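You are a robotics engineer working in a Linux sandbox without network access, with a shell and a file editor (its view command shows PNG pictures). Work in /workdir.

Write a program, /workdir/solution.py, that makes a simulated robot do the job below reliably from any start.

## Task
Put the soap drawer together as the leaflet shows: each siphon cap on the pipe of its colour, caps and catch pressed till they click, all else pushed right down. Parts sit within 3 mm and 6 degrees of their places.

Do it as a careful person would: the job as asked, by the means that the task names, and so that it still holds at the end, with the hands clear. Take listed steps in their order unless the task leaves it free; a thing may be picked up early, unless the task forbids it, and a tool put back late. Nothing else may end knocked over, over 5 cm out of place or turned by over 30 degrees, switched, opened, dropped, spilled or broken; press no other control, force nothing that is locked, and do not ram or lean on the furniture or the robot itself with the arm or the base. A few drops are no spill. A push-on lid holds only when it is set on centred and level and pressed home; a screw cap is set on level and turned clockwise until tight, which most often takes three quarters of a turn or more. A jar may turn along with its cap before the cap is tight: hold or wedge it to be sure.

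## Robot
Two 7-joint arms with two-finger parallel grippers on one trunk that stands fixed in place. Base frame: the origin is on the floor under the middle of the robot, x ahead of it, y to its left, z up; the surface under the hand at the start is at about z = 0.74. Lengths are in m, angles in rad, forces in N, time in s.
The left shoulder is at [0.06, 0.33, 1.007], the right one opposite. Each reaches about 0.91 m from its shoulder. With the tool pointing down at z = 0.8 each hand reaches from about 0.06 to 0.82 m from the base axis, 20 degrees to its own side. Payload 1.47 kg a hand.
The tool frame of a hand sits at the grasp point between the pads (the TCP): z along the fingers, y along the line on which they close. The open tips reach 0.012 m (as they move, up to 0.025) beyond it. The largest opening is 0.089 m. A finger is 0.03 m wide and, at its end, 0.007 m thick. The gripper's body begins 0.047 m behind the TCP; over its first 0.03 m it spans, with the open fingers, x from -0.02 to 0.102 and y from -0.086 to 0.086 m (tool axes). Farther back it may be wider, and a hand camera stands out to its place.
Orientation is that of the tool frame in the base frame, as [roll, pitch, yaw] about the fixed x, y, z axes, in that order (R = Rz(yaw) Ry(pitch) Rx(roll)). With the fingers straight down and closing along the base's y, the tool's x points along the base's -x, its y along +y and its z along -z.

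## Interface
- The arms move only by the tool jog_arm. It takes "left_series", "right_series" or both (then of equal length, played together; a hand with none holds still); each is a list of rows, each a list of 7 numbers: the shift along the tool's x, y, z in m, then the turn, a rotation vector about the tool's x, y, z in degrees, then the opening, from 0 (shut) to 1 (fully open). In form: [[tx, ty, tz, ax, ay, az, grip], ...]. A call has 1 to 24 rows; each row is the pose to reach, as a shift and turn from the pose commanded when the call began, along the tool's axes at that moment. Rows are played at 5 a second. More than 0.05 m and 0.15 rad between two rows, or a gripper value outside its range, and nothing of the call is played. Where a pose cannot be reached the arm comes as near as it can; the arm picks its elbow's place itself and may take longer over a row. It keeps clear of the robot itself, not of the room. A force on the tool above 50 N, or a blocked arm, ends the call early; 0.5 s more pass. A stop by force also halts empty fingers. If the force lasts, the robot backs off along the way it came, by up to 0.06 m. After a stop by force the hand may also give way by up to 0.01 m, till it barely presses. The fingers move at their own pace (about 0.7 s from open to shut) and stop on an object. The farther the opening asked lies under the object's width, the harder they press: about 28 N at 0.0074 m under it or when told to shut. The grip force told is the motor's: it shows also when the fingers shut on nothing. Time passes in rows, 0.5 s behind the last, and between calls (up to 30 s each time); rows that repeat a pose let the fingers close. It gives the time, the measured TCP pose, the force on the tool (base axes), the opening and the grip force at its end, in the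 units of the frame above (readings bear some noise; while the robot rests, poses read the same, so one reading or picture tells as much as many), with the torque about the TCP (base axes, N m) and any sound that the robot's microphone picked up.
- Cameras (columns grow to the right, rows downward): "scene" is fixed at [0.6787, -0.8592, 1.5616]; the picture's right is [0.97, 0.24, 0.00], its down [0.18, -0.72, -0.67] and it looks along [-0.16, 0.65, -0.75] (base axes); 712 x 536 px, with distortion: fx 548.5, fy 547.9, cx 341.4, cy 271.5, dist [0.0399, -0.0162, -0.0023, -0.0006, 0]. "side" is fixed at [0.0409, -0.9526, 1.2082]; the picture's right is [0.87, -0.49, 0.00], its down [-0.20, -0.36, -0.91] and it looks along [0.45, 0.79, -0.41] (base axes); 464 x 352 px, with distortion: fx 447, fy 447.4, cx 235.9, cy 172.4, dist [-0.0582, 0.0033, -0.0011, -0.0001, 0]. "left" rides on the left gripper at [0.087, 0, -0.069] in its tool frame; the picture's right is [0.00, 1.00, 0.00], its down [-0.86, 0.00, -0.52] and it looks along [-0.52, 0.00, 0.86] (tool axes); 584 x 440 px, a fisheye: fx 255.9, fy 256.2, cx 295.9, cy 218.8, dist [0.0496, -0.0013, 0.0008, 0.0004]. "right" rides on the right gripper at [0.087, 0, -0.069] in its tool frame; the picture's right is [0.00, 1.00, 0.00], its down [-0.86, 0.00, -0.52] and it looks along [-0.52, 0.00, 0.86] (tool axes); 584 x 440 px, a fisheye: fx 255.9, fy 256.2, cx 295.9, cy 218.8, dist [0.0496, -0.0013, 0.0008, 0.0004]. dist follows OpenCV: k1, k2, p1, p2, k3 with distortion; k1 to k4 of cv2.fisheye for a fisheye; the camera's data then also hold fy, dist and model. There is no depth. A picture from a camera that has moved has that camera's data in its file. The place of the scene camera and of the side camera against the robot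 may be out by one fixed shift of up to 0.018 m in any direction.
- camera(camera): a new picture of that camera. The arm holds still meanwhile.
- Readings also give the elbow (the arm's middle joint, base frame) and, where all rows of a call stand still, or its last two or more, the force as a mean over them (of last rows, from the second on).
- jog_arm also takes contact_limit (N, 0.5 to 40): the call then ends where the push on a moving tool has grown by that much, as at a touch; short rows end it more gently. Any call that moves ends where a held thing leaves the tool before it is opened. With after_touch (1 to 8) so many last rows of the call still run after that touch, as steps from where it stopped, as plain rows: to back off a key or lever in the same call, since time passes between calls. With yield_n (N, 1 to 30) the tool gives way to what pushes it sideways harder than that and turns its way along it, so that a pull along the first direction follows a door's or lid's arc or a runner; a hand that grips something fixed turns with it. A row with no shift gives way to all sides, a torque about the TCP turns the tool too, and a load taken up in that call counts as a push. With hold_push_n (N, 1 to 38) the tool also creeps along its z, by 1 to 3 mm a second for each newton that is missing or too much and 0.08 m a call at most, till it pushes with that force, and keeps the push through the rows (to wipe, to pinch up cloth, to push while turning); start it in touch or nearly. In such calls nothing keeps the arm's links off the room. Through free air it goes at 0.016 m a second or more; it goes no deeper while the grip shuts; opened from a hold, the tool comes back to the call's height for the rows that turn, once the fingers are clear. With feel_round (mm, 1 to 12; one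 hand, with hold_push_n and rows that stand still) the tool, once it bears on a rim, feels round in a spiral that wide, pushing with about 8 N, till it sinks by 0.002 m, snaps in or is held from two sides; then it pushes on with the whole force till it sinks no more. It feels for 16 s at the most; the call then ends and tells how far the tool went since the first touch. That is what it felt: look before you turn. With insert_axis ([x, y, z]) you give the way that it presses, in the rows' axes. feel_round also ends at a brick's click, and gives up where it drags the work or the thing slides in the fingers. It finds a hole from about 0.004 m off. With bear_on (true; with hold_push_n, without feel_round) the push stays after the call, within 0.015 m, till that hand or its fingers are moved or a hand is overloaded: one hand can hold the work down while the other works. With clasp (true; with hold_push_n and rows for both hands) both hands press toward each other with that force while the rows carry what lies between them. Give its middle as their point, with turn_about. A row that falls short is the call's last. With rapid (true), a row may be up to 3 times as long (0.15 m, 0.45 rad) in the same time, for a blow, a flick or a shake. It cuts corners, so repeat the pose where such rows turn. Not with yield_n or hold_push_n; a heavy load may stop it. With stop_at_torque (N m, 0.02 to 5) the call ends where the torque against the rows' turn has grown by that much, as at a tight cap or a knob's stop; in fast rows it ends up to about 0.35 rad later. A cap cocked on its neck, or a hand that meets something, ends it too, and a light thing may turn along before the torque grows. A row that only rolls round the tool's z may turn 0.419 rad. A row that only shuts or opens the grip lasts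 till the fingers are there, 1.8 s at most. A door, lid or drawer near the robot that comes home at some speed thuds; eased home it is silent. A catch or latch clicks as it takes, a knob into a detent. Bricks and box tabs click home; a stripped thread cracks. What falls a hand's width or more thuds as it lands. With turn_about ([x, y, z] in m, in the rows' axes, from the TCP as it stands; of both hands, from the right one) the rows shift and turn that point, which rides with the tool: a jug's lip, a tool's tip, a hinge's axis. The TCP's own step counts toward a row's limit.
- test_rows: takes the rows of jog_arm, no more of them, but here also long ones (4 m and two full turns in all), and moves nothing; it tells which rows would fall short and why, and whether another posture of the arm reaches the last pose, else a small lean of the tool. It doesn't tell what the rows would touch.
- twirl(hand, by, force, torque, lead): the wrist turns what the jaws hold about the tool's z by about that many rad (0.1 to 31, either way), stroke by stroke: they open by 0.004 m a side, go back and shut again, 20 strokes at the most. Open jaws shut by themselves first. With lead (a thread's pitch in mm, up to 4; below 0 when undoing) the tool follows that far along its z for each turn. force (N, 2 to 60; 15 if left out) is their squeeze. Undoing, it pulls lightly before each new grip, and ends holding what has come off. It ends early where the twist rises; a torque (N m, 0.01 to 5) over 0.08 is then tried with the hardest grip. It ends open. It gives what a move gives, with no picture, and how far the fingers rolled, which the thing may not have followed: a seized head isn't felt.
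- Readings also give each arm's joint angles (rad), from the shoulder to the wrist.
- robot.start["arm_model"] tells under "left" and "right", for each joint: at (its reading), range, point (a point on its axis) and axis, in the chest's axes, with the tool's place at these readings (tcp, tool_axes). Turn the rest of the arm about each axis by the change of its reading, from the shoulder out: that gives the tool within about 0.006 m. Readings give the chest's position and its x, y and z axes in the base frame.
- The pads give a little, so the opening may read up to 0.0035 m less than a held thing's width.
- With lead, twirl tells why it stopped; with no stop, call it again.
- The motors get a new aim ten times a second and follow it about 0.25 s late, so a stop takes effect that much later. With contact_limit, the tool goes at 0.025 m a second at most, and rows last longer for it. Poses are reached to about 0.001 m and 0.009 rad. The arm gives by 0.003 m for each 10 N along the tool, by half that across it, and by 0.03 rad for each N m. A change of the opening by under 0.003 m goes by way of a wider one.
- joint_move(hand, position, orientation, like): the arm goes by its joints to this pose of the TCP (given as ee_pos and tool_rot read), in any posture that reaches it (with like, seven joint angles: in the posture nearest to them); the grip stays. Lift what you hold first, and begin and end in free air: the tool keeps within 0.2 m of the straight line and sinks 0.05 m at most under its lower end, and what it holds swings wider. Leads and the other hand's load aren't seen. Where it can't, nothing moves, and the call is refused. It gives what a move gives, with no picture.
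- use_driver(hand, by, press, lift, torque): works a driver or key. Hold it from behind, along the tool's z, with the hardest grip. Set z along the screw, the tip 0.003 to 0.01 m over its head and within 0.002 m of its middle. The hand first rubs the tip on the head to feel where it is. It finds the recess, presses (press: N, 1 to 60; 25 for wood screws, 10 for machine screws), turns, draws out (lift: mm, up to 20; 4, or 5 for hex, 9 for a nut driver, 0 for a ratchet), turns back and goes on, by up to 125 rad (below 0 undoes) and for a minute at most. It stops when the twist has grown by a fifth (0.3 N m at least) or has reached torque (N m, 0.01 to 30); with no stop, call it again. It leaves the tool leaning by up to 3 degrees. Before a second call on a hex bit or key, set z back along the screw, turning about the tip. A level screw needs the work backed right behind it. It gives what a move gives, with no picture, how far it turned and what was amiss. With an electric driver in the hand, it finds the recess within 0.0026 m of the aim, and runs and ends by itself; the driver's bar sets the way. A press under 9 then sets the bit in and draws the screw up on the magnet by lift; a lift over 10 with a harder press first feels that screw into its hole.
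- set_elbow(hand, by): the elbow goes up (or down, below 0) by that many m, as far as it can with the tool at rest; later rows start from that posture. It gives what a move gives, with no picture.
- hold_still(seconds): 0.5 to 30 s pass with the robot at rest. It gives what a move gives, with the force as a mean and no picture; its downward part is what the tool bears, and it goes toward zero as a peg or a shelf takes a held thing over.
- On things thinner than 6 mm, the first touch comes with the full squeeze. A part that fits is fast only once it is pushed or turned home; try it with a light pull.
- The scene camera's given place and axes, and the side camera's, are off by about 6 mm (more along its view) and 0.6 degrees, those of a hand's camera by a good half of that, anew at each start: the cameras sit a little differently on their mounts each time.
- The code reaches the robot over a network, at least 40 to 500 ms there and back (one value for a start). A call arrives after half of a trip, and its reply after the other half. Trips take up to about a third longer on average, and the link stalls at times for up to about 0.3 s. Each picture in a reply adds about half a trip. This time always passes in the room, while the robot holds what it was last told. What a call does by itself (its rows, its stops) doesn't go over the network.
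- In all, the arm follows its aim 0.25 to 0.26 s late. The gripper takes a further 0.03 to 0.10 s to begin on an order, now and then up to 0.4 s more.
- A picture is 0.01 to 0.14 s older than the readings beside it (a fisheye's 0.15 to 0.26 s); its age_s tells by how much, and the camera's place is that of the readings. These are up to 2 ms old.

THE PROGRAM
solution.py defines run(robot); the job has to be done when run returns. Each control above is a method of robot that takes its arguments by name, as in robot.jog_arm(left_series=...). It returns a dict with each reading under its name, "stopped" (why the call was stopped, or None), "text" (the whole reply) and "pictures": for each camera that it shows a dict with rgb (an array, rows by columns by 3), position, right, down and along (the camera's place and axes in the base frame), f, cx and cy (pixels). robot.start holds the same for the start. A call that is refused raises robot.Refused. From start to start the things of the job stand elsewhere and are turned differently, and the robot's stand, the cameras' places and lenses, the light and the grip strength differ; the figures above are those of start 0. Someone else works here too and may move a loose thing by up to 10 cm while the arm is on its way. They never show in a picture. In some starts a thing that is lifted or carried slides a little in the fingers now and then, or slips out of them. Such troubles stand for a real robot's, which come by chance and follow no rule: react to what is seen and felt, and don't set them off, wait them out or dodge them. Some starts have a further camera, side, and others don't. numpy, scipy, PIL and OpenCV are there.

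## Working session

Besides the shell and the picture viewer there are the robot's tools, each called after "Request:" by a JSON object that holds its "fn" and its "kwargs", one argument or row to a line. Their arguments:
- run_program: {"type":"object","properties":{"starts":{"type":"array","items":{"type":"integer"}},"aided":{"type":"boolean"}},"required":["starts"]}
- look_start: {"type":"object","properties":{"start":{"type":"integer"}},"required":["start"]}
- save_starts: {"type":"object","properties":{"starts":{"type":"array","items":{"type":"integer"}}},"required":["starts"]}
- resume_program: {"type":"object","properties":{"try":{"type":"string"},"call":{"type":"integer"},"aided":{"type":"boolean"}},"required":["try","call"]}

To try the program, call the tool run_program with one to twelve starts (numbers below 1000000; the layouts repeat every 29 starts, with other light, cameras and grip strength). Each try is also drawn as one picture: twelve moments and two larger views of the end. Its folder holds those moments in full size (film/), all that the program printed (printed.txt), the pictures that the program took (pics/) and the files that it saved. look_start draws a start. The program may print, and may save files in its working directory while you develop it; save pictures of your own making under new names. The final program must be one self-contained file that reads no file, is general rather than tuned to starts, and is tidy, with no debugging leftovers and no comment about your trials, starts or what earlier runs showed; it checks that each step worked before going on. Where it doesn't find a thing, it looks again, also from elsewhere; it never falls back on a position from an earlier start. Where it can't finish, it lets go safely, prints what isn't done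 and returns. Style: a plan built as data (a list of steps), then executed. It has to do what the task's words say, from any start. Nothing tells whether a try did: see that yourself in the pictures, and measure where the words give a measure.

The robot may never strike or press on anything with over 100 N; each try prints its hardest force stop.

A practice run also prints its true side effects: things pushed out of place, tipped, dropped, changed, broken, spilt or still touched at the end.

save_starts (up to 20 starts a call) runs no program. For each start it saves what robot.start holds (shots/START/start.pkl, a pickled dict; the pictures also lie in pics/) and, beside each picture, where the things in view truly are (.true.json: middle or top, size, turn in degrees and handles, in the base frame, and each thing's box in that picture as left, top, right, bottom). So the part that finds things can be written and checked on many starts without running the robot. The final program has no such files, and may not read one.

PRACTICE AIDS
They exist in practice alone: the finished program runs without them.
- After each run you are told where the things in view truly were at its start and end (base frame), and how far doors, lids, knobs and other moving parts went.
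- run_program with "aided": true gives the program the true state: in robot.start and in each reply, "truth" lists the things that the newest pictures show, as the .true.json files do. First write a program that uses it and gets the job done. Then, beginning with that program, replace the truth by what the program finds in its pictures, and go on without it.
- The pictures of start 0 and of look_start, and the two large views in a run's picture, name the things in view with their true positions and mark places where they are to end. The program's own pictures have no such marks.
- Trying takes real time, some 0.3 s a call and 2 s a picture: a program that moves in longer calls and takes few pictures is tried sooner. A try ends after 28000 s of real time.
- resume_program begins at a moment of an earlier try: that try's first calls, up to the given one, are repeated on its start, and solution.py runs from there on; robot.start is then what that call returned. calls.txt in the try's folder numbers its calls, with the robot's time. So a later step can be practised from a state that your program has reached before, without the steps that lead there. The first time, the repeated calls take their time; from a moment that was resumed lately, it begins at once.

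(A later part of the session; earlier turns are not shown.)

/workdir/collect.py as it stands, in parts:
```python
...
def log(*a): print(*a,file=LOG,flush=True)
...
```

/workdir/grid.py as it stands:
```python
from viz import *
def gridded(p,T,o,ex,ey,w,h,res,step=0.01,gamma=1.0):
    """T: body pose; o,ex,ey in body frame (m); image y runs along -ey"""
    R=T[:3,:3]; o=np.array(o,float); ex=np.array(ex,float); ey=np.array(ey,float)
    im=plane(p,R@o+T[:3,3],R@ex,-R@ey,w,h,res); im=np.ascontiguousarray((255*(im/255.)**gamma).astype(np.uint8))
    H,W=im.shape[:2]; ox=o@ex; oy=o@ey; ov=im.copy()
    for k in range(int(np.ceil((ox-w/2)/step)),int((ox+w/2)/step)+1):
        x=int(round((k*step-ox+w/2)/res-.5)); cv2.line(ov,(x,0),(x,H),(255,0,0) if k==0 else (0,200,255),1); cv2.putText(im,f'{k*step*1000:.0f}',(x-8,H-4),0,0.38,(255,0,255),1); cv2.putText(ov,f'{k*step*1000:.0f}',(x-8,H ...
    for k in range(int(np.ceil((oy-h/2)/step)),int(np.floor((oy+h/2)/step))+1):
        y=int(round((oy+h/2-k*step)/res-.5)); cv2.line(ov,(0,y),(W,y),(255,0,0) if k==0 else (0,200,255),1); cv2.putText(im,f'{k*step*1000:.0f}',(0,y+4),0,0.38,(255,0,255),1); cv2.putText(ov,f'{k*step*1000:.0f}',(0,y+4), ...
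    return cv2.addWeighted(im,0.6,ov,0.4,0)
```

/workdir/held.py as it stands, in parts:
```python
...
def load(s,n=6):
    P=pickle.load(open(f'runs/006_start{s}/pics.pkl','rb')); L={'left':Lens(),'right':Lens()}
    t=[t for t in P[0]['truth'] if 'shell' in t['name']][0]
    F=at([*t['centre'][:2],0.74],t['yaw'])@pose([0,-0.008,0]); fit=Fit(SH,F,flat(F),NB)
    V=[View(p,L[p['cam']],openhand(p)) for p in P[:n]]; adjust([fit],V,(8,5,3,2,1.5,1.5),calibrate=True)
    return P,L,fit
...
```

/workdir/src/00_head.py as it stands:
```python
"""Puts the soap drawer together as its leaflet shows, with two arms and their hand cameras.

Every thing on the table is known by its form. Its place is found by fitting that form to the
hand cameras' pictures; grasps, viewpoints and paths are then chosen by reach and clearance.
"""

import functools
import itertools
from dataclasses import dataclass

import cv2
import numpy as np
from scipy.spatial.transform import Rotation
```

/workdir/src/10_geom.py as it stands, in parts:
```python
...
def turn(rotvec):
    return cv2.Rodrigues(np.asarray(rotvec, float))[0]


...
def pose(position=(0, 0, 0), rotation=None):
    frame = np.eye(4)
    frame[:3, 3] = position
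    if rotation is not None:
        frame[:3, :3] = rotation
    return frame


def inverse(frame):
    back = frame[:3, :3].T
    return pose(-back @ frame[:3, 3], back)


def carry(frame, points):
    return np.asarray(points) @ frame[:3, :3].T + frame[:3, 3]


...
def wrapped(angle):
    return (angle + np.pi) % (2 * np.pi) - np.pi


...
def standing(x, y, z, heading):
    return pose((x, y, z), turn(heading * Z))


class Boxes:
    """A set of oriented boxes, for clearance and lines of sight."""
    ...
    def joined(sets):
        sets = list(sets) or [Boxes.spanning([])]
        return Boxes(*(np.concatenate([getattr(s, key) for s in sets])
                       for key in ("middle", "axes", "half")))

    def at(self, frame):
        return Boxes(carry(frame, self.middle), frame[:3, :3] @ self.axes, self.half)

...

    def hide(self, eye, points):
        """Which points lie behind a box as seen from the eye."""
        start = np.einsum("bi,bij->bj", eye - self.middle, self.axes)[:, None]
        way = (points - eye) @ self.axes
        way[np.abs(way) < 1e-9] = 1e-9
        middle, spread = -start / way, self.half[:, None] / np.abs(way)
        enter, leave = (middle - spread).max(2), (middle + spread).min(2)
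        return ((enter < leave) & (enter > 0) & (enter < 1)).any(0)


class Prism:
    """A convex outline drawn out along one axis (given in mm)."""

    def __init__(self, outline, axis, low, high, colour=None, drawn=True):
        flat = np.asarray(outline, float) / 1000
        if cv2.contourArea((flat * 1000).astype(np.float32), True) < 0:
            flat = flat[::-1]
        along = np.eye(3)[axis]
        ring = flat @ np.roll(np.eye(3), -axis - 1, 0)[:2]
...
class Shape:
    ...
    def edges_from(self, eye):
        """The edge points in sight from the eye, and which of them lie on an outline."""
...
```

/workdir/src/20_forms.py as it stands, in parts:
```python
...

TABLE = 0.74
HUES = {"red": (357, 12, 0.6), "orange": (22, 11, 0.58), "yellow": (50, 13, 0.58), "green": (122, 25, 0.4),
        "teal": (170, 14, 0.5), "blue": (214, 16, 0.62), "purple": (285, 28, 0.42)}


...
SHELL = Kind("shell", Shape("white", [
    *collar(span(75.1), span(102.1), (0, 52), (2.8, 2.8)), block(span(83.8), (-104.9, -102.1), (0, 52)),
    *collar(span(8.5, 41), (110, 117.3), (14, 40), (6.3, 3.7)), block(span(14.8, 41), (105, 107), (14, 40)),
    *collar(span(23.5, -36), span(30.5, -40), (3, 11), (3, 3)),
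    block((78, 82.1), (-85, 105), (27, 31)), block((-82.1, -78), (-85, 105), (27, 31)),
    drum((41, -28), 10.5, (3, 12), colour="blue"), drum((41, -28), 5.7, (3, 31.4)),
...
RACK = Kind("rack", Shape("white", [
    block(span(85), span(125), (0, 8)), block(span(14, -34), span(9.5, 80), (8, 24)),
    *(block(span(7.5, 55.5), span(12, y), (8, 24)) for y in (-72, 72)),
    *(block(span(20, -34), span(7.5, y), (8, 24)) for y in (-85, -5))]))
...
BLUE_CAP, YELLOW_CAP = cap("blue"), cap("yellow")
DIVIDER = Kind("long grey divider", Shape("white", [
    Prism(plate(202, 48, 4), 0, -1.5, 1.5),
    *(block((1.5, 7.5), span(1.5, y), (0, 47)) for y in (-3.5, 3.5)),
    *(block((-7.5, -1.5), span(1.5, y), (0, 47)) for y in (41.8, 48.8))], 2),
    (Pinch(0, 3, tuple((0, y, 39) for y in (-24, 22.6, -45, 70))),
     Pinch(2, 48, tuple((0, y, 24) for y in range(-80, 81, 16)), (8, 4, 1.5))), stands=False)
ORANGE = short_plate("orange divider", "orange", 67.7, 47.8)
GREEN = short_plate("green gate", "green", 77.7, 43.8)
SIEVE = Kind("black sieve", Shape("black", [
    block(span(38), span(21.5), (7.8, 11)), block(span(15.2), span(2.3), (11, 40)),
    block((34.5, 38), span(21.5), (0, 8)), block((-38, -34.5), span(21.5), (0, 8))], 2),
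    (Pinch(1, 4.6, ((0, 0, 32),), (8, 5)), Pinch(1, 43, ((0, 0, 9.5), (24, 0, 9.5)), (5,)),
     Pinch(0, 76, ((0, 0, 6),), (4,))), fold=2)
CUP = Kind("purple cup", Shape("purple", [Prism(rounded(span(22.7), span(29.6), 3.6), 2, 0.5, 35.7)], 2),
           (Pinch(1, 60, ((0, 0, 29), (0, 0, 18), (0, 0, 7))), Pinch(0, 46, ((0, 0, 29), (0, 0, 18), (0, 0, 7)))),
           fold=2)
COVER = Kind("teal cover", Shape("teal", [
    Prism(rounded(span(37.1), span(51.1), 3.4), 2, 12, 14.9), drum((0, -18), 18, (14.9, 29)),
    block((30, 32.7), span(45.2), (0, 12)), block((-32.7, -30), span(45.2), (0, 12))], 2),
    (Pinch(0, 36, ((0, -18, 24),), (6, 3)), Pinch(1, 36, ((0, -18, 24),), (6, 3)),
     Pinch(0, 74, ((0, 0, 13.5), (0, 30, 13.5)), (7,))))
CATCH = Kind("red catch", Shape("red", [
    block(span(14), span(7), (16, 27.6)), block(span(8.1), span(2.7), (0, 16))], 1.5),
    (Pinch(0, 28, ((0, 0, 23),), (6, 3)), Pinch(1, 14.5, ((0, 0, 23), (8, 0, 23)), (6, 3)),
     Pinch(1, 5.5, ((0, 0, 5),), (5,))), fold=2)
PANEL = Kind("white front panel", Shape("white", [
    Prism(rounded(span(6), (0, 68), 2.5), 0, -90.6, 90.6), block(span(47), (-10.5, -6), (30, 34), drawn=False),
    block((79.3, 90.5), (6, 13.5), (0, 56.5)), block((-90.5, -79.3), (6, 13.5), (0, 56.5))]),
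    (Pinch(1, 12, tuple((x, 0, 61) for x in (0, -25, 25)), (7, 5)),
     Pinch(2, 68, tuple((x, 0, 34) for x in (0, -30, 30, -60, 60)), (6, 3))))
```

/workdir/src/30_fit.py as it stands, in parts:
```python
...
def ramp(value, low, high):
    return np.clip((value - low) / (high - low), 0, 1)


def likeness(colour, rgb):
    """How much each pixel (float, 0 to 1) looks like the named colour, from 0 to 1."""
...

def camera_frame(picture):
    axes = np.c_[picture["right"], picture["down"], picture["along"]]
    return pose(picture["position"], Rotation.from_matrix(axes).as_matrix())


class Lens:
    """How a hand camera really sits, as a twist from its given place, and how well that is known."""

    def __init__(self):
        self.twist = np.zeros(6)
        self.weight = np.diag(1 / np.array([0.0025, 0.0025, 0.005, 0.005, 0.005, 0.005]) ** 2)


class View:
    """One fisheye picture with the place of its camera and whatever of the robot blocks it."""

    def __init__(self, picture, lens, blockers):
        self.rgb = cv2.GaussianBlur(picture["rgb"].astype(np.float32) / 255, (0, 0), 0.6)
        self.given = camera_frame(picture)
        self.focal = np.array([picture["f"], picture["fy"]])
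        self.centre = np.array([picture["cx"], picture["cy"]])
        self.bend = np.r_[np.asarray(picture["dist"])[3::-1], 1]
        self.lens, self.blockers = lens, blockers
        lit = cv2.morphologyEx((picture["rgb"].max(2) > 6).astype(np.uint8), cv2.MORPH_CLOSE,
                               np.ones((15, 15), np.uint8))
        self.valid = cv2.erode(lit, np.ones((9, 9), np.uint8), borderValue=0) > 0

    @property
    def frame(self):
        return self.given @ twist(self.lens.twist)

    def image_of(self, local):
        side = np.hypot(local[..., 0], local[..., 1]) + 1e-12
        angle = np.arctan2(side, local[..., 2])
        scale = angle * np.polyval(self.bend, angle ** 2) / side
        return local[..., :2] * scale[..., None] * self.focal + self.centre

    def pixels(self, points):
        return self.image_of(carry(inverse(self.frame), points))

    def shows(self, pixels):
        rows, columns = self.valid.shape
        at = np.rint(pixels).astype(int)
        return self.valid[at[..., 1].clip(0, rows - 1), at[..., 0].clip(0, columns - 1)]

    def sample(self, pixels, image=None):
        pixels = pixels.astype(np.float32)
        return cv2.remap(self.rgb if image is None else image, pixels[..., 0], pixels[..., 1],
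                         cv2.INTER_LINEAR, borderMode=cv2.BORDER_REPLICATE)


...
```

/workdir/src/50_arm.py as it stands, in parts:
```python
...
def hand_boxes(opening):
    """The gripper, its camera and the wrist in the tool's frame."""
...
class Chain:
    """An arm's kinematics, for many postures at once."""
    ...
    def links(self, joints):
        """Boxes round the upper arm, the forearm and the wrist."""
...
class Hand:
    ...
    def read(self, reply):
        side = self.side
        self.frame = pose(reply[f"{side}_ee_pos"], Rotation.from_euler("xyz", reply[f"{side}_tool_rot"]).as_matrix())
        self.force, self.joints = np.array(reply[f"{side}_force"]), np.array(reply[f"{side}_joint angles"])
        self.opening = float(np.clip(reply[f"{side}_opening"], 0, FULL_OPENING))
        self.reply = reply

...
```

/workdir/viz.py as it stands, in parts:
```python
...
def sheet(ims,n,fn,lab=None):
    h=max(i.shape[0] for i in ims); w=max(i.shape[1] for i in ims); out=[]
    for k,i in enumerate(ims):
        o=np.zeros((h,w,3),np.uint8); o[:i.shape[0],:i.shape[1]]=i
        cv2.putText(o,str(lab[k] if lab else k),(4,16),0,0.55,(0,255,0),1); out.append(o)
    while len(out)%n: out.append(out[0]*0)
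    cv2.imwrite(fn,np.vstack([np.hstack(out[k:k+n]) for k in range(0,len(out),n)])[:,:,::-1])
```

View /workdir/v/s.png

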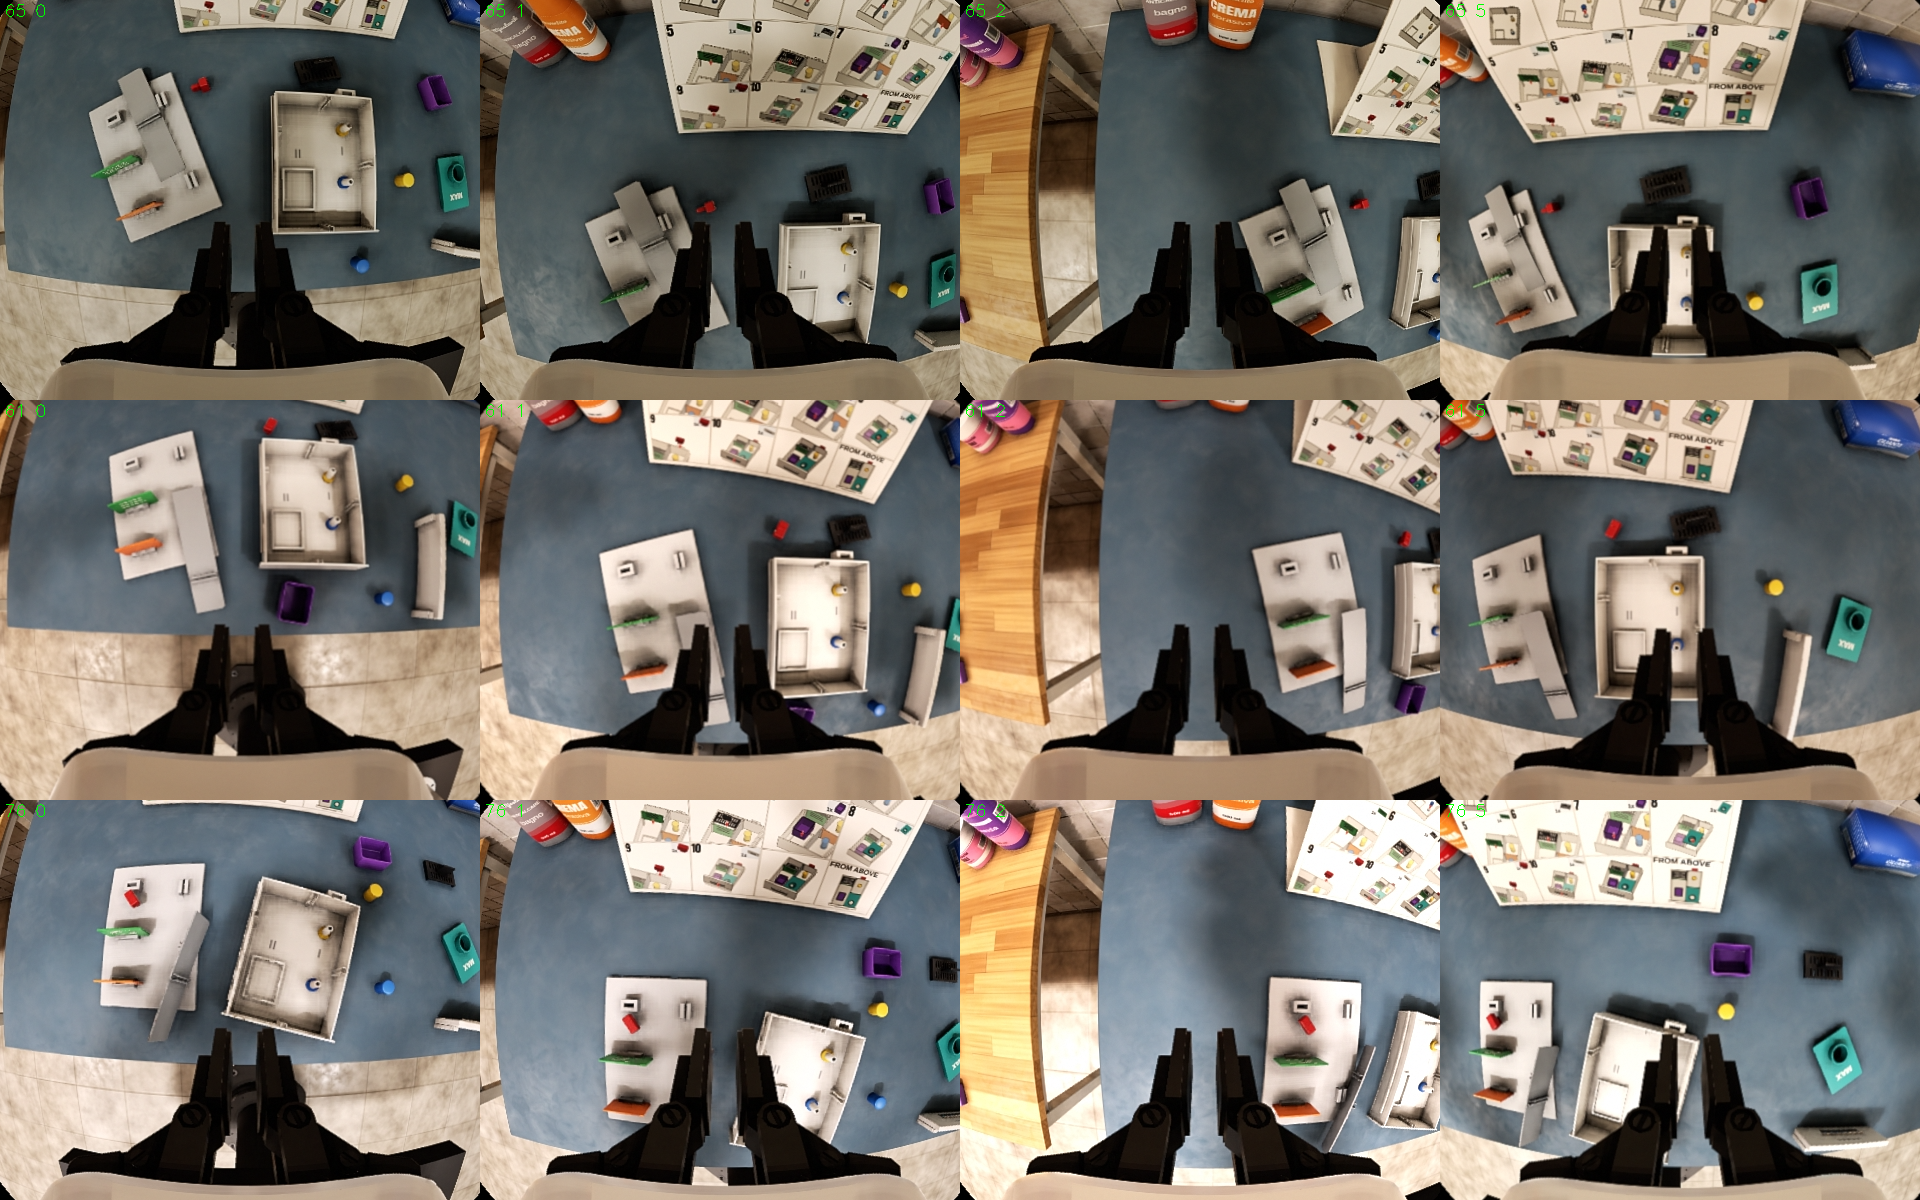

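```bash
cd /workdir && cat > t3.py <<'E'
exec(open('dev.py').read())
g=np.stack(np.meshgrid(np.arange(0.42,0.85,0.01),np.arange(-0.55,0.55,0.01),[TABLE],indexing='ij'),-1)[:,:,0]
for s in (58,60,61,63,65,69,70,71,76,79,80,83):
    pics,start=pickle.load(open(f'runs/008_start{s}/pics.pkl','rb'))
    o=[]
    for k in (1,2,5,6,8,10,13):
        p=pics[k]; fr,op,j=p['hands'][p['cam']]
        v=View(p,Lens(),hand_boxes(round(op,3)).at(fr)); px=v.pixels(g); ok=v.shows(px)&~v.blockers.hide(v.frame[:3,3],g.reshape(-1,3)).reshape(g.shape[:2])
        c=v.sample(px)[ok]; m=np.median(c,0); o.append('%3d,%3d,%3d'%tuple(m*255))
    print(s,' | '.join(o))
E
python t3.py
```

```text
58  75, 89, 96 |  79, 93, 99 |  96,102,106 | 100,104,108 |  96,103,107 |  96,103,108 | 100,104, 95
60  94,108,112 | 106,115,116 |  74, 85, 85 |  85, 95, 96 |  99,100, 95 |  93, 97, 93 | 140,146,142
61 102,111,115 | 101,105,106 |  87, 93, 96 |  93, 98,100 |  90, 91, 89 | 110,110,109 | 101,104,104
63 108,120,125 | 113,125,129 |  85, 95, 97 |  96,105,105 |  81, 93, 95 |  88, 96, 95 | 133,137,126
65  63, 75, 77 |  71, 83, 83 |  76, 86, 86 |  89, 98, 98 |  73, 83, 85 |  82, 92, 90 |  78, 80, 68
69 108,123,127 | 111,119,121 |  99,111,114 | 105,115,117 | 108,109,109 | 104,117,119 | 150,157,153
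70  95,109,117 |  99,111,118 |  94,109,119 |  91,103,111 |  99,113,123 |  95,103,109 | 106,114,121
71  92,107,112 |  98,110,114 |  90, 99,101 |  97,106,107 |  89, 99,102 |  96,107,107 |  84, 96, 99
76 102,117,129 | 120,135,147 | 107,122,131 | 104,116,125 | 101,113,121 |  99,110,113 |  94,106,112
79 101,115,117 | 112,124,126 | 110,122,126 | 111,122,124 | 128,122,119 | 132,141,139 | 123,133,132
80  90,103,108 |  88, 99,102 |  85, 93, 94 |  91, 98, 99 |  89, 98, 99 |  98,106,107 |  93, 95, 92
83 109,121,127 | 125,135,139 | 131,150,163 | 143,159,170 | 176,185,192 | 150,169,179 | 112,121,128
```

```bash
cd /workdir && cat > t3.py <<'E'
exec(open('dev.py').read())
import os
g=np.stack(np.meshgrid(np.arange(0.42,0.85,0.005),np.arange(-0.55,0.55,0.005),[TABLE],indexing='ij'),-1)[:,:,0]
def stats(p,truth):
    v=View(p,Lens(),Boxes.joined([])); px=v.pixels(g); ok=v.shows(px)&(px[...,1]<300)
    c=v.sample(px)[ok]; b=(c[:,2]-c[:,0])/(c.max(1)+0.05); c=c[(b<0.55)&(c.max(1)>0.12)]; b=(c[:,2]-c[:,0])/(c.max(1)+0.05)
    if len(c)<100: return '-'
    m=np.median(c[b>np.percentile(b,70)],0)
    w=c[c.max(1)>np.percentile(c.max(1),90)]; w=np.median(w,0)
    return '%.2f %.2f v%.2f / %.2f %.2f v%.2f'%(m[0]/m[1],m[2]/m[1],m[1],w[0]/w[1],w[2]/w[1],w[1])
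for s in (58,60,61,63,65,69,70,71,76,79,80,83):
    pics,start=pickle.load(open(f'runs/008_start{s}/pics.pkl','rb'))
    print(s,' | '.join(stats(pics[k],None) for k in (1,2,5,10)))
for s in range(0,29):
    st=pickle.load(open(f'shots/{s}/start.pkl','rb'))
    print(s,' | '.join(stats(st['pictures'][k],None) for k in ('left','right')))
E
python t3.py
```

```text
58 0.82 1.09 v0.34 / 1.02 0.94 v0.66 | 0.82 1.08 v0.34 / 1.00 0.97 v0.82 | 0.91 1.06 v0.39 / 1.11 0.92 v0.83 | 0.86 1.07 v0.40 / 1.10 0.94 v0.86
60 0.84 1.06 v0.39 / 1.05 0.93 v0.88 | 0.85 1.06 v0.37 / 1.05 0.93 v0.91 | 0.84 1.03 v0.33 / 1.05 0.91 v0.74 | 0.88 1.02 v0.32 / 1.06 0.91 v0.85
61 0.86 1.07 v0.40 / 1.07 0.94 v0.91 | 0.89 1.08 v0.35 / 1.07 0.95 v0.82 | 0.89 1.05 v0.35 / 1.09 0.92 v0.77 | 0.92 1.05 v0.39 / 1.05 0.92 v0.95
63 0.87 1.07 v0.44 / 1.02 0.93 v0.98 | 0.87 1.06 v0.43 / 1.00 0.96 v1.00 | 0.86 1.04 v0.35 / 1.05 0.91 v0.82 | 0.87 1.04 v0.34 / 1.05 0.91 v0.78
65 0.82 1.04 v0.27 / 1.06 0.89 v0.64 | 0.82 1.03 v0.28 / 1.05 0.91 v0.76 | 0.85 1.03 v0.32 / 1.08 0.90 v0.73 | 0.84 1.02 v0.35 / 1.07 0.92 v0.85
69 0.83 1.05 v0.44 / 1.04 0.94 v0.90 | 0.86 1.05 v0.40 / 1.03 0.95 v0.89 | 0.85 1.05 v0.42 / 1.05 0.94 v0.83 | 0.86 1.05 v0.44 / 1.05 0.94 v0.92
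70 0.83 1.10 v0.40 / 1.02 0.96 v0.82 | 0.85 1.10 v0.41 / 1.01 0.98 v0.88 | 0.83 1.11 v0.42 / 1.01 0.97 v0.85 | 0.83 1.11 v0.38 / 1.02 0.97 v0.83
71 0.84 1.07 v0.40 / 1.05 0.93 v0.77 | 0.85 1.07 v0.38 / 1.04 0.94 v0.84 | 0.87 1.04 v0.37 / 1.07 0.92 v0.77 | 0.85 1.04 v0.40 / 1.07 0.93 v0.86
76 0.84 1.12 v0.43 / 1.06 0.96 v0.85 | 0.86 1.12 v0.48 / 1.01 0.97 v0.99 | 0.84 1.10 v0.48 / 1.05 0.96 v0.92 | 0.86 1.10 v0.43 / 1.05 0.95 v0.87
79 0.86 1.03 v0.43 / 1.06 0.92 v0.79 | 0.87 1.04 v0.46 / 1.04 0.94 v0.93 | 0.87 1.06 v0.44 / 1.05 0.95 v0.87 | 0.86 1.04 v0.42 / 1.05 0.94 v0.94
80 0.82 1.06 v0.38 / 1.06 0.91 v0.81 | 0.83 1.05 v0.35 / 1.04 0.94 v0.82 | 0.88 1.03 v0.36 / 1.10 0.92 v0.76 | 0.89 1.04 v0.41 / 1.09 0.91 v0.87
83 0.84 1.09 v0.41 / 1.05 0.95 v0.86 | 0.87 1.09 v0.45 / 1.04 0.95 v0.92 | 0.83 1.10 v0.54 / 1.00 1.00 v1.00 | 0.84 1.09 v0.59 / 1.00 1.00 v1.00
0 0.85 1.06 v0.35 / 1.10 0.90 v0.83 | 0.81 1.11 v0.30 / 1.04 0.94 v0.71
1 0.86 1.04 v0.42 / 1.07 0.93 v0.88 | 0.83 1.07 v0.52 / 1.00 0.96 v0.99
2 0.85 1.12 v0.37 / 1.05 0.95 v0.87 | 0.86 1.11 v0.38 / 1.08 0.95 v0.80
3 0.86 1.11 v0.50 / 1.06 0.94 v0.94 | 0.79 1.15 v0.43 / 1.00 0.97 v0.81
4 0.84 1.13 v0.47 / 1.02 0.98 v0.97 | 0.85 1.08 v0.37 / 1.05 0.94 v0.79
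5 0.82 1.09 v0.50 / 1.00 0.98 v1.00 | 0.81 1.10 v0.40 / 1.03 0.94 v0.87
6 0.80 1.08 v0.40 / 1.04 0.94 v0.80 | 0.82 1.10 v0.43 / 1.04 0.95 v0.87
7 0.80 1.09 v0.34 / 1.03 0.93 v0.77 | 0.83 1.08 v0.35 / 1.05 0.92 v0.79
8 0.80 1.12 v0.35 / 1.03 0.96 v0.73 | 0.82 1.12 v0.41 / 1.04 0.97 v0.89
9 0.84 1.08 v0.37 / 1.05 0.93 v0.87 | 0.85 1.05 v0.38 / 1.07 0.92 v0.80
10 0.84 1.07 v0.47 / 1.04 0.94 v0.88 | 0.86 1.05 v0.50 / 1.04 0.92 v0.96
11 0.83 1.09 v0.43 / 1.05 0.94 v0.81 | 0.81 1.09 v0.45 / 1.02 0.95 v0.89
12 0.86 1.08 v0.48 / 1.08 0.92 v0.86 | 0.79 1.09 v0.48 / 1.00 0.93 v0.86
13 0.82 1.08 v0.40 / 1.05 0.94 v0.76 | 0.83 1.06 v0.50 / 1.03 0.93 v0.96
14 0.79 1.08 v0.35 / 1.02 0.94 v0.74 | 0.81 1.06 v0.33 / 1.03 0.93 v0.74
15 0.83 1.10 v0.38 / 1.03 0.96 v0.76 | 0.85 1.05 v0.39 / 1.06 0.92 v0.87
16 0.80 1.12 v0.40 / 1.02 0.96 v0.76 | 0.84 1.13 v0.47 / 1.04 0.97 v0.92
17 0.83 1.08 v0.40 / 1.05 0.94 v0.83 | 0.84 1.07 v0.38 / 1.05 0.95 v0.83
18 0.84 1.16 v0.41 / 1.05 0.97 v0.79 | 0.82 1.21 v0.42 / 1.02 1.01 v0.82
19 0.83 1.09 v0.41 / 1.05 0.95 v0.89 | 0.82 1.11 v0.32 / 1.05 0.96 v0.73
20 0.85 1.07 v0.39 / 1.05 0.95 v0.82 | 0.84 1.05 v0.38 / 1.08 0.89 v0.61
21 0.82 1.07 v0.44 / 1.06 0.91 v0.77 | 0.83 1.08 v0.46 / 1.05 0.92 v0.82
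22 0.76 1.14 v0.38 / 1.00 0.96 v0.76 | 0.81 1.12 v0.27 / 1.05 0.95 v0.58
23 0.90 1.03 v0.37 / 1.16 0.89 v0.82 | 0.79 1.10 v0.39 / 1.02 0.94 v0.82
24 0.81 1.09 v0.35 / 1.02 0.94 v0.73 | 0.83 1.11 v0.39 / 1.04 0.96 v0.81
25 0.87 1.07 v0.38 / 1.07 0.93 v0.83 | 0.86 1.07 v0.39 / 1.06 0.94 v0.84
26 0.87 1.05 v0.49 / 1.07 0.92 v0.92 | 0.83 1.09 v0.41 / 1.04 0.93 v0.77
27 0.82 1.07 v0.37 / 1.05 0.94 v0.82 | 0.88 1.03 v0.35 / 1.12 0.91 v0.74
28 0.82 1.10 v0.51 / 1.00 0.97 v0.99 | 0.84 1.12 v0.44 / 1.04 0.96 v0.87
```

```bash
cd /workdir && python - <<'E'
import re
s=open('src/30_fit.py').read()
old=s[s.index('class View:'):s.index('    @property\n    def frame(self):')]
new='''class View:
    """One fisheye picture with the place of its camera and whatever of the robot blocks it."""

    def __init__(self, picture, lens, blockers):
        self.rgb = cv2.GaussianBlur(picture["rgb"].astype(np.float32) / 255, (0, 0), 0.6)
        self.given = camera_frame(picture)
        self.focal = np.array([picture["f"], picture["fy"]])
        self.centre = np.array([picture["cx"], picture["cy"]])
        self.bend = np.r_[np.asarray(picture["dist"])[3::-1], 1]
        self.lens, self.blockers = lens, blockers
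        lit = cv2.morphologyEx((picture["rgb"].max(2) > 6).astype(np.uint8), cv2.MORPH_CLOSE,
                               np.ones((15, 15), np.uint8))
        self.valid = cv2.erode(lit, np.ones((9, 9), np.uint8), borderValue=0) > 0
        self.balance()
        self.tint = functools.lru_cache(None)(lambda colour: likeness(colour, self.rgb).astype(np.float32))

    def balance(self):
        """Takes out the picture's colour cast, going by the table top."""
        grid = plane_grid(WORK_AREA, TABLE, 0.008)
        colours = self.sample(self.pixels(grid))[self.sees(grid)]
        blueness = (colours[:, 2] - colours[:, 0]) / (colours.max(1) + 0.05)
        table = (blueness > 0.03) & (blueness < 0.5) & (colours[:, 1] > 0.15) & (colours[:, 1] < 0.7)
        if table.sum() > 300:
            colour = np.median(colours[table], 0)
            self.lens.cast = np.clip(np.log(colour[1] * TABLE_TINT) / np.log(colour), 0.88, 1.12)
        self.rgb = self.rgb ** self.lens.cast.astype(np.float32)

'''
s=s.replace(old,new)
s=s.replace('''        self.twist = np.zeros(6)
        self.weight''','''        self.twist, self.cast = np.zeros(6), np.ones(3)
        self.weight''')
s=s.replace('"""How a hand camera really sits, as a twist from its given place, and how well that is known."""','"""How a hand camera really sits, as a twist from its given place, how well that is known, and its cast."""')
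s=s.replace('''    def sample(self, pixels, image=None):''','''    def sees(self, grid, *blockers):
        """Which points of a fine grid are in the picture and not hidden."""
        coarse = grid[1::3, 1::3]
        hidden = Boxes.joined([self.blockers, *blockers]).hide(self.frame[:3, 3], coarse.reshape(-1, 3))
        hidden = cv2.resize(hidden.reshape(coarse.shape[:2]).astype(np.float32), grid.shape[1::-1])
        return self.shows(self.pixels(grid)) & (hidden < 0.4)

    def sample(self, pixels, image=None):''')
s=s.replace('''def camera_frame(picture):''','''def plane_grid(area, height, pitch):
    """Points a pitch apart on a level plane, x by y."""
    return np.stack(np.meshgrid(*(np.arange(low, high, pitch) for low, high in area), height, indexing="ij"), -1)[:, :, 0]


def camera_frame(picture):''')
open('src/30_fit.py','w').write(s)
s=open('src/20_forms.py').read()
s=s.replace('TABLE = 0.74\n','TABLE = 0.74\nTABLE_TINT = np.array([0.86, 1.0, 1.07])\nWORK_AREA = ((0.2, 1.06), (-0.72, 0.66))\n')
s=re.sub(r'LEAFLET = .*\n','',s)
open('src/20_forms.py','w').write(s)
E
cat > src/40_find.py <<'E'

# ---------------------------------------------------------------- finding things

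BEARINGS = np.arange(16, dtype=np.float32) * np.pi / 8
UPRIGHT = [np.eye(3)]
TOPPLED = [turn(np.pi / 2 * axis) for axis in (Y, -Y, X, -X, 2 * Y)]


def edge_maps(views, colour, grid, blockers):
    """For each outward bearing, how clearly the views show an edge of that colour at the grid's points."""
    total = np.zeros((len(BEARINGS), *grid.shape[:2]), np.float32)
    seen = np.full(grid.shape[:2], 0.4, np.float32)
    rows, columns = np.indices(grid.shape[:2], np.float32)
    for view in views:
        pixels, shown = view.pixels(grid), view.sees(grid, blockers)
        rgb, own = view.sample(pixels), view.sample(pixels, view.tint(colour))
        by_x, by_y = cv2.Sobel(rgb, -1, 0, 1), cv2.Sobel(rgb, -1, 1, 0)
        xx, yy, xy = (by_x * by_x).sum(2), (by_y * by_y).sum(2), (by_x * by_y).sum(2)
        bearing = np.arctan2(2 * xy, xx - yy) / 2
        strength = shown * ramp(np.sqrt(xx + yy) / (1 + 4 * rgb.max(2)), 0.03, 0.15)
        ahead, behind = (cv2.remap(own, columns + step * np.sin(bearing), rows + step * np.cos(bearing),
                                   cv2.INTER_LINEAR) for step in (1.2, -1.2))
        for inner, outer, outward in ((behind, ahead, bearing), (ahead, behind, bearing + np.pi)):
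            merit = strength * inner * (1 - 0.5 * outer)
            at = np.nonzero(merit > 0.05)
            total[:, at[0], at[1]] += merit[at] * np.maximum(np.cos(outward[at] - BEARINGS[:, None]), 0) ** 16
        seen += shown
    return np.stack([cv2.GaussianBlur(layer, (0, 0), 0.7) for layer in total / seen])


def level_outline(shape, frame, count=90):
    """Points on the level edges that outline a form from above, and their outward bearings."""
    middle = carry(frame, shape.middle)
    eyes = [middle + 0.3 * Z + 0.2 * turn(k * np.pi / 3 * Z) @ X for k in range(6)]
    index = np.concatenate([seen[outline] for seen, outline in
                            (shape.edges_from(carry(inverse(frame), eye)) for eye in eyes)])
    index = np.sort(index[np.abs(shape.tangents[index] @ frame[2, :3]) < 0.3])
    index = index[np.linspace(0, len(index) - 1, min(count, len(index))).astype(int)]
    across = np.cross(shape.tangents[index] @ frame[:3, :3].T, Z)
    across *= np.sign((across * (shape.outward[index] @ frame[:3, :3].T)).sum(1))[:, None]
    return carry(frame, shape.points[index]), np.arctan2(across[:, 1], across[:, 0])


def resting(shape, rotation, level=TABLE):
    """The form's frame when it rests so turned with its middle over the origin."""
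    return pose(np.r_[-(rotation @ shape.middle)[:2], level - (shape.corners @ rotation[2]).min()], rotation)


def sweep(shape, rests, views, area, blockers, count, pitch=0.003):
    """The likeliest frames of a form that rests in one of these ways somewhere in the area."""
    maps, found = {}, []
    for rest in rests:
        points, bearings = level_outline(shape, rest)
        radius = np.linalg.norm(points[:, :2], axis=1).max()
        rim = int(np.linalg.norm(shape.corners - shape.middle, axis=1).max() / pitch) + 2
        heights = np.rint((points[:, 2] - TABLE) / 0.006).astype(int)
        for height in set(heights) - set(maps):
            grid = plane_grid(np.add(area, [-rim * pitch, rim * pitch]), TABLE + 0.006 * height, pitch)
            maps[height] = edge_maps(views, shape.colour, grid, blockers)
        rows, columns = np.array(maps[heights[0]].shape[1:]) - 2 * rim
        headings = np.linspace(0, 2 * np.pi, max(16, int(np.pi * radius / pitch)), endpoint=False)
        merits = np.zeros((len(headings), rows, columns), np.float32)
        for merit, heading in zip(merits, headings):
            cells = rim + np.rint((points @ turn(heading * Z).T)[:, :2] / pitch).astype(int)
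            layers = np.rint((bearings + heading) * 8 / np.pi).astype(int) % 16
            for height, layer, (row, column) in zip(heights, layers, cells):
                merit += maps[height][layer, row:row + rows, column:column + columns]
        near = max(3, int(0.2 * radius / pitch))
        for _ in range(count):
            k, row, column = np.unravel_index(merits.argmax(), merits.shape)
            place = standing(area[0][0] + row * pitch, area[1][0] + column * pitch, 0, headings[k])
            found.append((merits[k, row, column] / len(points), place @ rest))
            alike = np.abs(wrapped(2 * (headings - headings[k]))) < 0.8
            merits[alike, max(0, row - near):row + near + 1, max(0, column - near):column + near + 1] = 0
    return sorted(found, key=lambda entry: -entry[0])
E
cat > fd.py <<'E'
exec(open('/workdir/dev.py').read())
NAMES={'soap drawer shell':SHELL,'grey draining rack':RACK,'blue siphon cap':BLUE_CAP,'yellow siphon cap':YELLOW_CAP,'long grey divider':DIVIDER,'short orange divider':ORANGE,'green liquid gate':GREEN,'black powder sieve':SIEVE,'purple gel cup':CUP,'teal softener cover':COVER,'red release catch':CATCH,'white front panel':PANEL}
STARTS=(58,60,61,63,65,69,70,71,76,79,80,83)
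def data(s):
    pics,start=pickle.load(open(f'/workdir/runs/008_start{s}/pics.pkl','rb'))
    L={'left':Lens(),'right':Lens()}; C={k:Chain(start,k) for k in L}; V=[]; T={}
    for p in pics:
        b=[]
        for side,(fr,op,j) in p['hands'].items():
            b.append(hand_boxes(round(op,3)).at(fr))
            if side!=p['cam']: b.append(C[side].links(j))
        v=View(p,L[p['cam']],Boxes.joined(b)); v.tag=p['tag']; v.cam=p['cam']; V.append(v)
        for t in p['truth']:
            if t['name'] in NAMES: T[NAMES[t['name']]]=t
    return V,T,L,start
E
cat > t4.py <<'E'
exec(open('fd.py').read())
import sys
for s in map(int,sys.argv[1:]):
    V,T,L,_=data(s); S=[v for v in V if v.tag=='survey']
    for k,t in T.items():
        t0=time.time()
        rests=[resting(k.shape,r) for r in (UPRIGHT if k is not DIVIDER else UPRIGHT+TOPPLED[:2])]
        f=sweep(k.shape,rests,S,WORK_AREA,Boxes.joined([]),4)
        print(s,k.name,'%.1fs'%(time.time()-t0),t['yaw'],t['tilt'],' | '.join('%.2f d%.0f y%.0f'%(m,1000*np.linalg.norm(carry(F,k.shape.middle)[:2]-t['centre'][:2]),np.degrees(np.arctan2(-F[0,1],F[1,1]))) for m,F in f[:5]))
E
python t4.py 65 76
```

```text
65 shell 10.5s -90.0 0 0.27 d6 y-91 | 0.18 d27 y-91 | 0.18 d35 y-91 | 0.17 d50 y-0
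65 long grey divider 8.6s -155.0 90 0.35 d214 y89 | 0.32 d208 y-89 | 0.32 d222 y89 | 0.29 d204 y-89 | 0.24 d81 y110
65 orange divider 4.0s -68.0 0 0.22 d5 y-165 | 0.20 d13 y-165 | 0.20 d14 y-165 | 0.17 d544 y93
65 green gate 3.9s -68.0 0 0.08 d8 y27 | 0.08 d18 y-153 | 0.08 d37 y-9 | 0.07 d49 y180
65 purple cup 2.6s -74.0 0 0.26 d7 y107 | 0.19 d6 y-78 | 0.17 d16 y19 | 0.17 d10 y-165
65 black sieve 5.5s -77.0 0 0.24 d5 y104 | 0.23 d545 y-88 | 0.22 d543 y-88 | 0.22 d571 y-88
65 teal cover 4.4s 99.0 0 0.32 d6 y101 | 0.20 d22 y-174 | 0.16 d25 y6 | 0.16 d37 y-84
65 white front panel 5.3s -101.0 0 0.30 d7 y80 | 0.29 d28 y80 | 0.28 d15 y-99 | 0.26 d36 y80
65 blue cap 2.7s -172.0 0 0.16 d8 y-45 | 0.16 d5 y90 | 0.16 d8 y-0 | 0.16 d8 y45
65 yellow cap 2.5s -88.0 0 0.25 d4 y-113 | 0.24 d4 y112 | 0.24 d4 y-158 | 0.24 d4 y158
65 red catch 3.6s -72.0 90 0.16 d3 y112 | 0.16 d451 y45 | 0.15 d439 y-90 | 0.15 d434 y-135
65 rack 6.4s -68.0 0 0.37 d3 y-69 | 0.25 d39 y112 | 0.24 d32 y-69 | 0.23 d285 y-89
76 shell 9.9s -104.0 0 0.26 d3 y-104 | 0.17 d48 y-13 | 0.16 d34 y-104 | 0.15 d29 y76
76 long grey divider 8.1s -110.0 17 0.27 d565 y-10 | 0.27 d159 y87 | 0.26 d111 y75 | 0.26 d594 y171 | 0.26 d543 y171
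76 orange divider 3.8s -92.0 0 0.19 d7 y175 | 0.18 d5 y-175 | 0.17 d19 y-175 | 0.15 d17 y-175
76 green gate 3.8s -92.0 0 0.09 d3 y180 | 0.08 d9 y180 | 0.08 d15 y-9 | 0.07 d21 y9
76 purple cup 2.6s -2.0 0 0.36 d3 y-0 | 0.24 d15 y-0 | 0.21 d11 y88 | 0.21 d9 y-0
76 black sieve 5.5s -92.0 0 0.35 d4 y-96 | 0.25 d16 y88 | 0.25 d8 y-88 | 0.20 d20 y-88
76 teal cover 4.1s 119.0 0 0.42 d5 y118 | 0.26 d19 y-152 | 0.22 d15 y-152 | 0.22 d26 y-62
76 white front panel 5.2s 81.0 0 0.37 d6 y-99 | 0.35 d15 y-99 | 0.34 d27 y-99 | 0.32 d36 y83
76 blue cap 2.4s 61.0 0 0.15 d2 y68 | 0.15 d2 y-0 | 0.15 d2 y-45 | 0.13 d525 y-0
76 yellow cap 2.6s 21.0 0 0.32 d4 y-90 | 0.32 d4 y-45 | 0.31 d4 y-135 | 0.31 d4 y180
76 red catch 3.3s 35.0 0 0.25 d1 y-135 | 0.13 d435 y-113 | 0.12 d431 y-90 | 0.12 d426 y-67
76 rack 6.4s -92.0 0 0.36 d1 y-92 | 0.21 d36 y87 | 0.20 d56 y-2 | 0.18 d243 y-103
```

```bash
cd /workdir && python - <<'E'
s=open('src/30_fit.py').read()
old=s[s.index('    def sees(self, grid'):s.index('    def sample(self')]
new='''    def cover(self, grid, *blockers):
        """The pixels that show a fine grid, and which of its points are in the picture and not hidden."""
        coarse = grid[2::4, 2::4]
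        hidden = Boxes.joined([self.blockers, *blockers]).hide(self.frame[:3, 3], coarse.reshape(-1, 3))
        hidden = cv2.resize(hidden.reshape(coarse.shape[:2]).astype(np.float32), grid.shape[1::-1])
        pixels = self.image_of(cv2.transform(grid, inverse(self.frame)[:3]))
        return pixels, self.shows(pixels) & (hidden < 0.4)

'''
s=s.replace(old,new)
s=s.replace('''        grid = plane_grid(WORK_AREA, TABLE, 0.008)
        colours = self.sample(self.pixels(grid))[self.sees(grid)]
''','''        pixels, shown = self.cover(plane_grid(WORK_AREA, TABLE, 0.008))
        colours = self.sample(pixels)[shown]
''')
s=s.replace('''    return np.stack(np.meshgrid(*(np.arange(low, high, pitch) for low, high in area), height, indexing="ij"), -1)[:, :, 0]
''','''    x, y = np.meshgrid(*(np.arange(low, high, pitch) for low, high in area), indexing="ij")
    return np.dstack([x, y, np.full_like(x, height)]).astype(np.float32)
''')
s=s.replace('''        self.focal = np.array([picture["f"], picture["fy"]])
        self.centre = np.array([picture["cx"], picture["cy"]])
        self.bend = np.r_[np.asarray(picture["dist"])[3::-1], 1]
''','''        self.focal = float(picture["f"]), float(picture["fy"])
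        self.centre = float(picture["cx"]), float(picture["cy"])
        self.bend = [float(k) for k in picture["dist"][3::-1]] + [1.0]
''')
old=s[s.index('    def image_of'):s.index('    def pixels(')]
new='''    def image_of(self, local):
        x, y, z = np.moveaxis(local, -1, 0)
        side = np.sqrt(x * x + y * y) + 1e-12
        angle = np.arctan2(side, z)
        scale = functools.reduce(lambda total, k: total * angle * angle + k, self.bend) * angle / side
        return np.stack([x * scale * self.focal[0] + self.centre[0], y * scale * self.focal[1] + self.centre[1]], -1)

'''
s=s.replace(old,new)
open('src/30_fit.py','w').write(s)
s=open('src/10_geom.py').read()
old=s[s.index('    def hide(self, eye, points):'):s.index('class Prism:')]
new='''    def hide(self, eye, points):
        """Which points lie behind a box as seen from the eye."""
        start = np.einsum("bi,bij->jb", eye - self.middle, self.axes).astype(np.float32)[..., None]
        way = (self.axes.transpose(2, 0, 1) @ (points - eye).T).astype(np.float32) + np.float32(1e-12)
        middle, spread = -start / way, self.half.T.astype(np.float32)[..., None] / np.abs(way)
        enter, leave = (middle - spread).max(0), (middle + spread).min(0)
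        return ((enter < leave) & (enter > 0) & (enter < 1)).any(0)


'''
s=s.replace(old,new)
open('src/10_geom.py','w').write(s)
s=open('src/40_find.py').read()
old=s[s.index('def edge_maps'):s.index('def level_outline')]
new='''def edge_maps(views, colour, grid, blockers):
    """For each outward bearing, how clearly the views show an edge of that colour at the grid's points."""
    total = np.zeros((len(BEARINGS), *grid.shape[:2]), np.float32)
    seen, sum_up = np.full(grid.shape[:2], 0.4, np.float32), np.ones((1, 3))
    for view in views:
        pixels, shown = view.cover(grid, blockers)
        seen += shown
        rgb, own = view.sample(pixels), view.sample(pixels, view.tint(colour))
        by_x, by_y = cv2.Sobel(rgb, -1, 0, 1), cv2.Sobel(rgb, -1, 1, 0)
        xx, yy, xy = (cv2.transform(product, sum_up) for product in (by_x * by_x, by_y * by_y, by_x * by_y))
        strength = ramp(np.sqrt(xx + yy) / (1 + 1.4 * cv2.transform(rgb, sum_up)), 0.03, 0.15)
        at = np.nonzero(shown & (strength > 0.05) & (cv2.dilate(own, None) > 0.1))
        bearing = np.arctan2(2 * xy[at], xx[at] - yy[at]) / 2
        across = 1.2 * np.array([np.cos(bearing), np.sin(bearing)])
        ahead, behind = (map_coordinates(own, at + side * across, order=1) for side in (1, -1))
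        facing = np.cos(bearing - BEARINGS[:, None])
        merit = np.where(facing > 0, behind * (1 - 0.5 * ahead), ahead * (1 - 0.5 * behind))
        total[:, at[0], at[1]] += strength[at] * merit * np.exp(8 * (facing * facing - 1))
    return np.stack([cv2.GaussianBlur(layer, (0, 0), 0.7) for layer in total / seen])


'''
s=s.replace(old,new)
old=s[s.index('        for merit, heading in zip'):s.index('        near = max(')]
new='''        sides = np.rint(bearings * 2 / np.pi + 0.01).astype(int) % 4
        for merit, heading in zip(merits, headings):
            cells = rim + np.rint((points @ turn(heading * Z).T)[:, :2] / pitch).astype(int)
            layers = np.rint((bearings + heading) * 8 / np.pi).astype(int) % 16
            sums = np.zeros((4, rows, columns), np.float32)
            for side, height, layer, (row, column) in zip(sides, heights, layers, cells):
                sums[side] += maps[height][layer, row:row + rows, column:column + columns]
            merit += np.sqrt(sums).sum(0) ** 2 / 4
'''
s=s.replace(old,new)
open('src/40_find.py','w').write(s)
s=open('src/00_head.py').read()
s=s.replace('from scipy.spatial','from scipy.ndimage import map_coordinates\nfrom scipy.spatial')
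open('src/00_head.py','w').write(s)
E
python t4.py 65 76 61 | grep -v "cap\|cup\|cover"
```

```text
65 shell 2.8s -90.0 0 0.28 d6 y-91 | 0.18 d27 y-91 | 0.17 d35 y-91 | 0.16 d33 y-86
65 long grey divider 3.2s -155.0 90 0.23 d5 y117 | 0.22 d217 y-89 | 0.19 d232 y-90 | 0.19 d231 y90 | 0.19 d7 y117
65 orange divider 0.8s -68.0 0 0.13 d5 y21 | 0.11 d13 y-165 | 0.11 d544 y93 | 0.11 d569 y-93
65 green gate 0.8s -68.0 0 0.06 d8 y-153 | 0.05 d18 y18 | 0.04 d8 y-162 | 0.04 d37 y-9
65 black sieve 1.1s -77.0 0 0.24 d5 y104 | 0.16 d11 y104 | 0.15 d3 y80 | 0.15 d8 y112
65 white front panel 1.4s -101.0 0 0.20 d4 y80 | 0.17 d436 y-4 | 0.16 d423 y-178 | 0.16 d419 y-0
65 red catch 0.6s -72.0 90 0.15 d3 y112 | 0.14 d438 y45 | 0.13 d468 y112 | 0.12 d451 y112
65 rack 1.8s -68.0 0 0.36 d3 y-69 | 0.21 d282 y89 | 0.21 d39 y112 | 0.20 d32 y-69
76 shell 2.6s -104.0 0 0.26 d3 y-104 | 0.16 d48 y-13 | 0.15 d34 y-104 | 0.15 d29 y76
76 long grey divider 3.1s -110.0 17 0.21 d159 y87 | 0.19 d161 y87 | 0.19 d135 y-93 | 0.18 d908 y-90 | 0.17 d135 y87
76 orange divider 0.9s -92.0 0 0.11 d4 y175 | 0.10 d8 y-175 | 0.10 d510 y165 | 0.09 d16 y-175
76 green gate 0.8s -92.0 0 0.06 d4 y180 | 0.05 d9 y180 | 0.04 d15 y-9 | 0.04 d21 y9
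76 black sieve 1.1s -92.0 0 0.33 d4 y-96 | 0.21 d16 y88 | 0.17 d8 y88 | 0.14 d11 y80
76 white front panel 1.5s 81.0 0 0.25 d4 y83 | 0.19 d24 y-99 | 0.19 d30 y83 | 0.17 d54 y83
76 red catch 0.6s 35.0 0 0.22 d1 y-135 | 0.12 d444 y112 | 0.12 d422 y-135 | 0.11 d428 y-67
76 rack 2.2s -92.0 0 0.36 d1 y-92 | 0.18 d36 y-92 | 0.17 d243 y-103 | 0.17 d56 y177
61 shell 2.9s -90.0 0 0.30 d2 y-91 | 0.19 d32 y-91 | 0.18 d28 y-91 | 0.17 d52 y-0
61 long grey divider 3.5s 12.0 90 0.23 d3 y97 | 0.21 d123 y89 | 0.20 d266 y89 | 0.20 d208 y-178 | 0.19 d160 y-90
61 orange divider 0.9s -77.0 0 0.12 d2 y-165 | 0.10 d13 y21 | 0.10 d12 y-165 | 0.08 d454 y82
61 green gate 0.9s -77.0 0 0.06 d7 y9 | 0.05 d5 y-171 | 0.05 d19 y-171 | 0.04 d18 y9
61 black sieve 1.4s -76.0 0 0.27 d4 y104 | 0.17 d6 y80 | 0.16 d16 y104 | 0.15 d9 y104
61 white front panel 1.6s -6.0 0 0.30 d1 y174 | 0.23 d28 y174 | 0.20 d20 y174 | 0.18 d304 y-178
61 red catch 0.6s -26.0 0 0.26 d2 y-23 | 0.12 d6 y68 | 0.12 d12 y158 | 0.10 d4 y112
61 rack 2.1s -77.0 0 0.33 d2 y-76 | 0.26 d260 y89 | 0.19 d262 y-89 | 0.16 d35 y-78
```

```bash
cd /workdir && cat > t3.py <<'E'
exec(open('fd.py').read())
COL=dict(table=(40,60,90),white=(230,230,230),black=(255,0,255),red=(255,0,0),orange=(255,128,0),yellow=(255,255,0),green=(0,255,0),teal=(0,200,180),blue=(0,80,255),purple=(130,0,200))
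ims=[]
for s in (65,83,79):
    V,T,L,_=data(s)
    v=V[0]; o=sum(v.tint(c)[...,None]*np.array(k) for c,k in COL.items()).clip(0,255).astype(np.uint8)
    ims+=[o[:330,20:564]]
    g=plane_grid(WORK_AREA,TABLE,0.0025); tot=0; n=0; mx=0
    for v in V[:8]:
        px,sh=v.cover(g); t=v.sample(px,v.tint('table'))*sh; tot=tot+t; n=n+sh; mx=np.maximum(mx,t)
    ims+=[(np.dstack([mx,tot/(n+.01),tot/(n+.01)])*255).astype(np.uint8)[::-1,::-1]]
    v=V[5]; o=sum(v.tint(c)[...,None]*np.array(k) for c,k in COL.items()).clip(0,255).astype(np.uint8)
    ims+=[o[:330,20:564]]
sheet(ims,3,'v/s.png')
E
python t3.py
```

```text
(no output)
```

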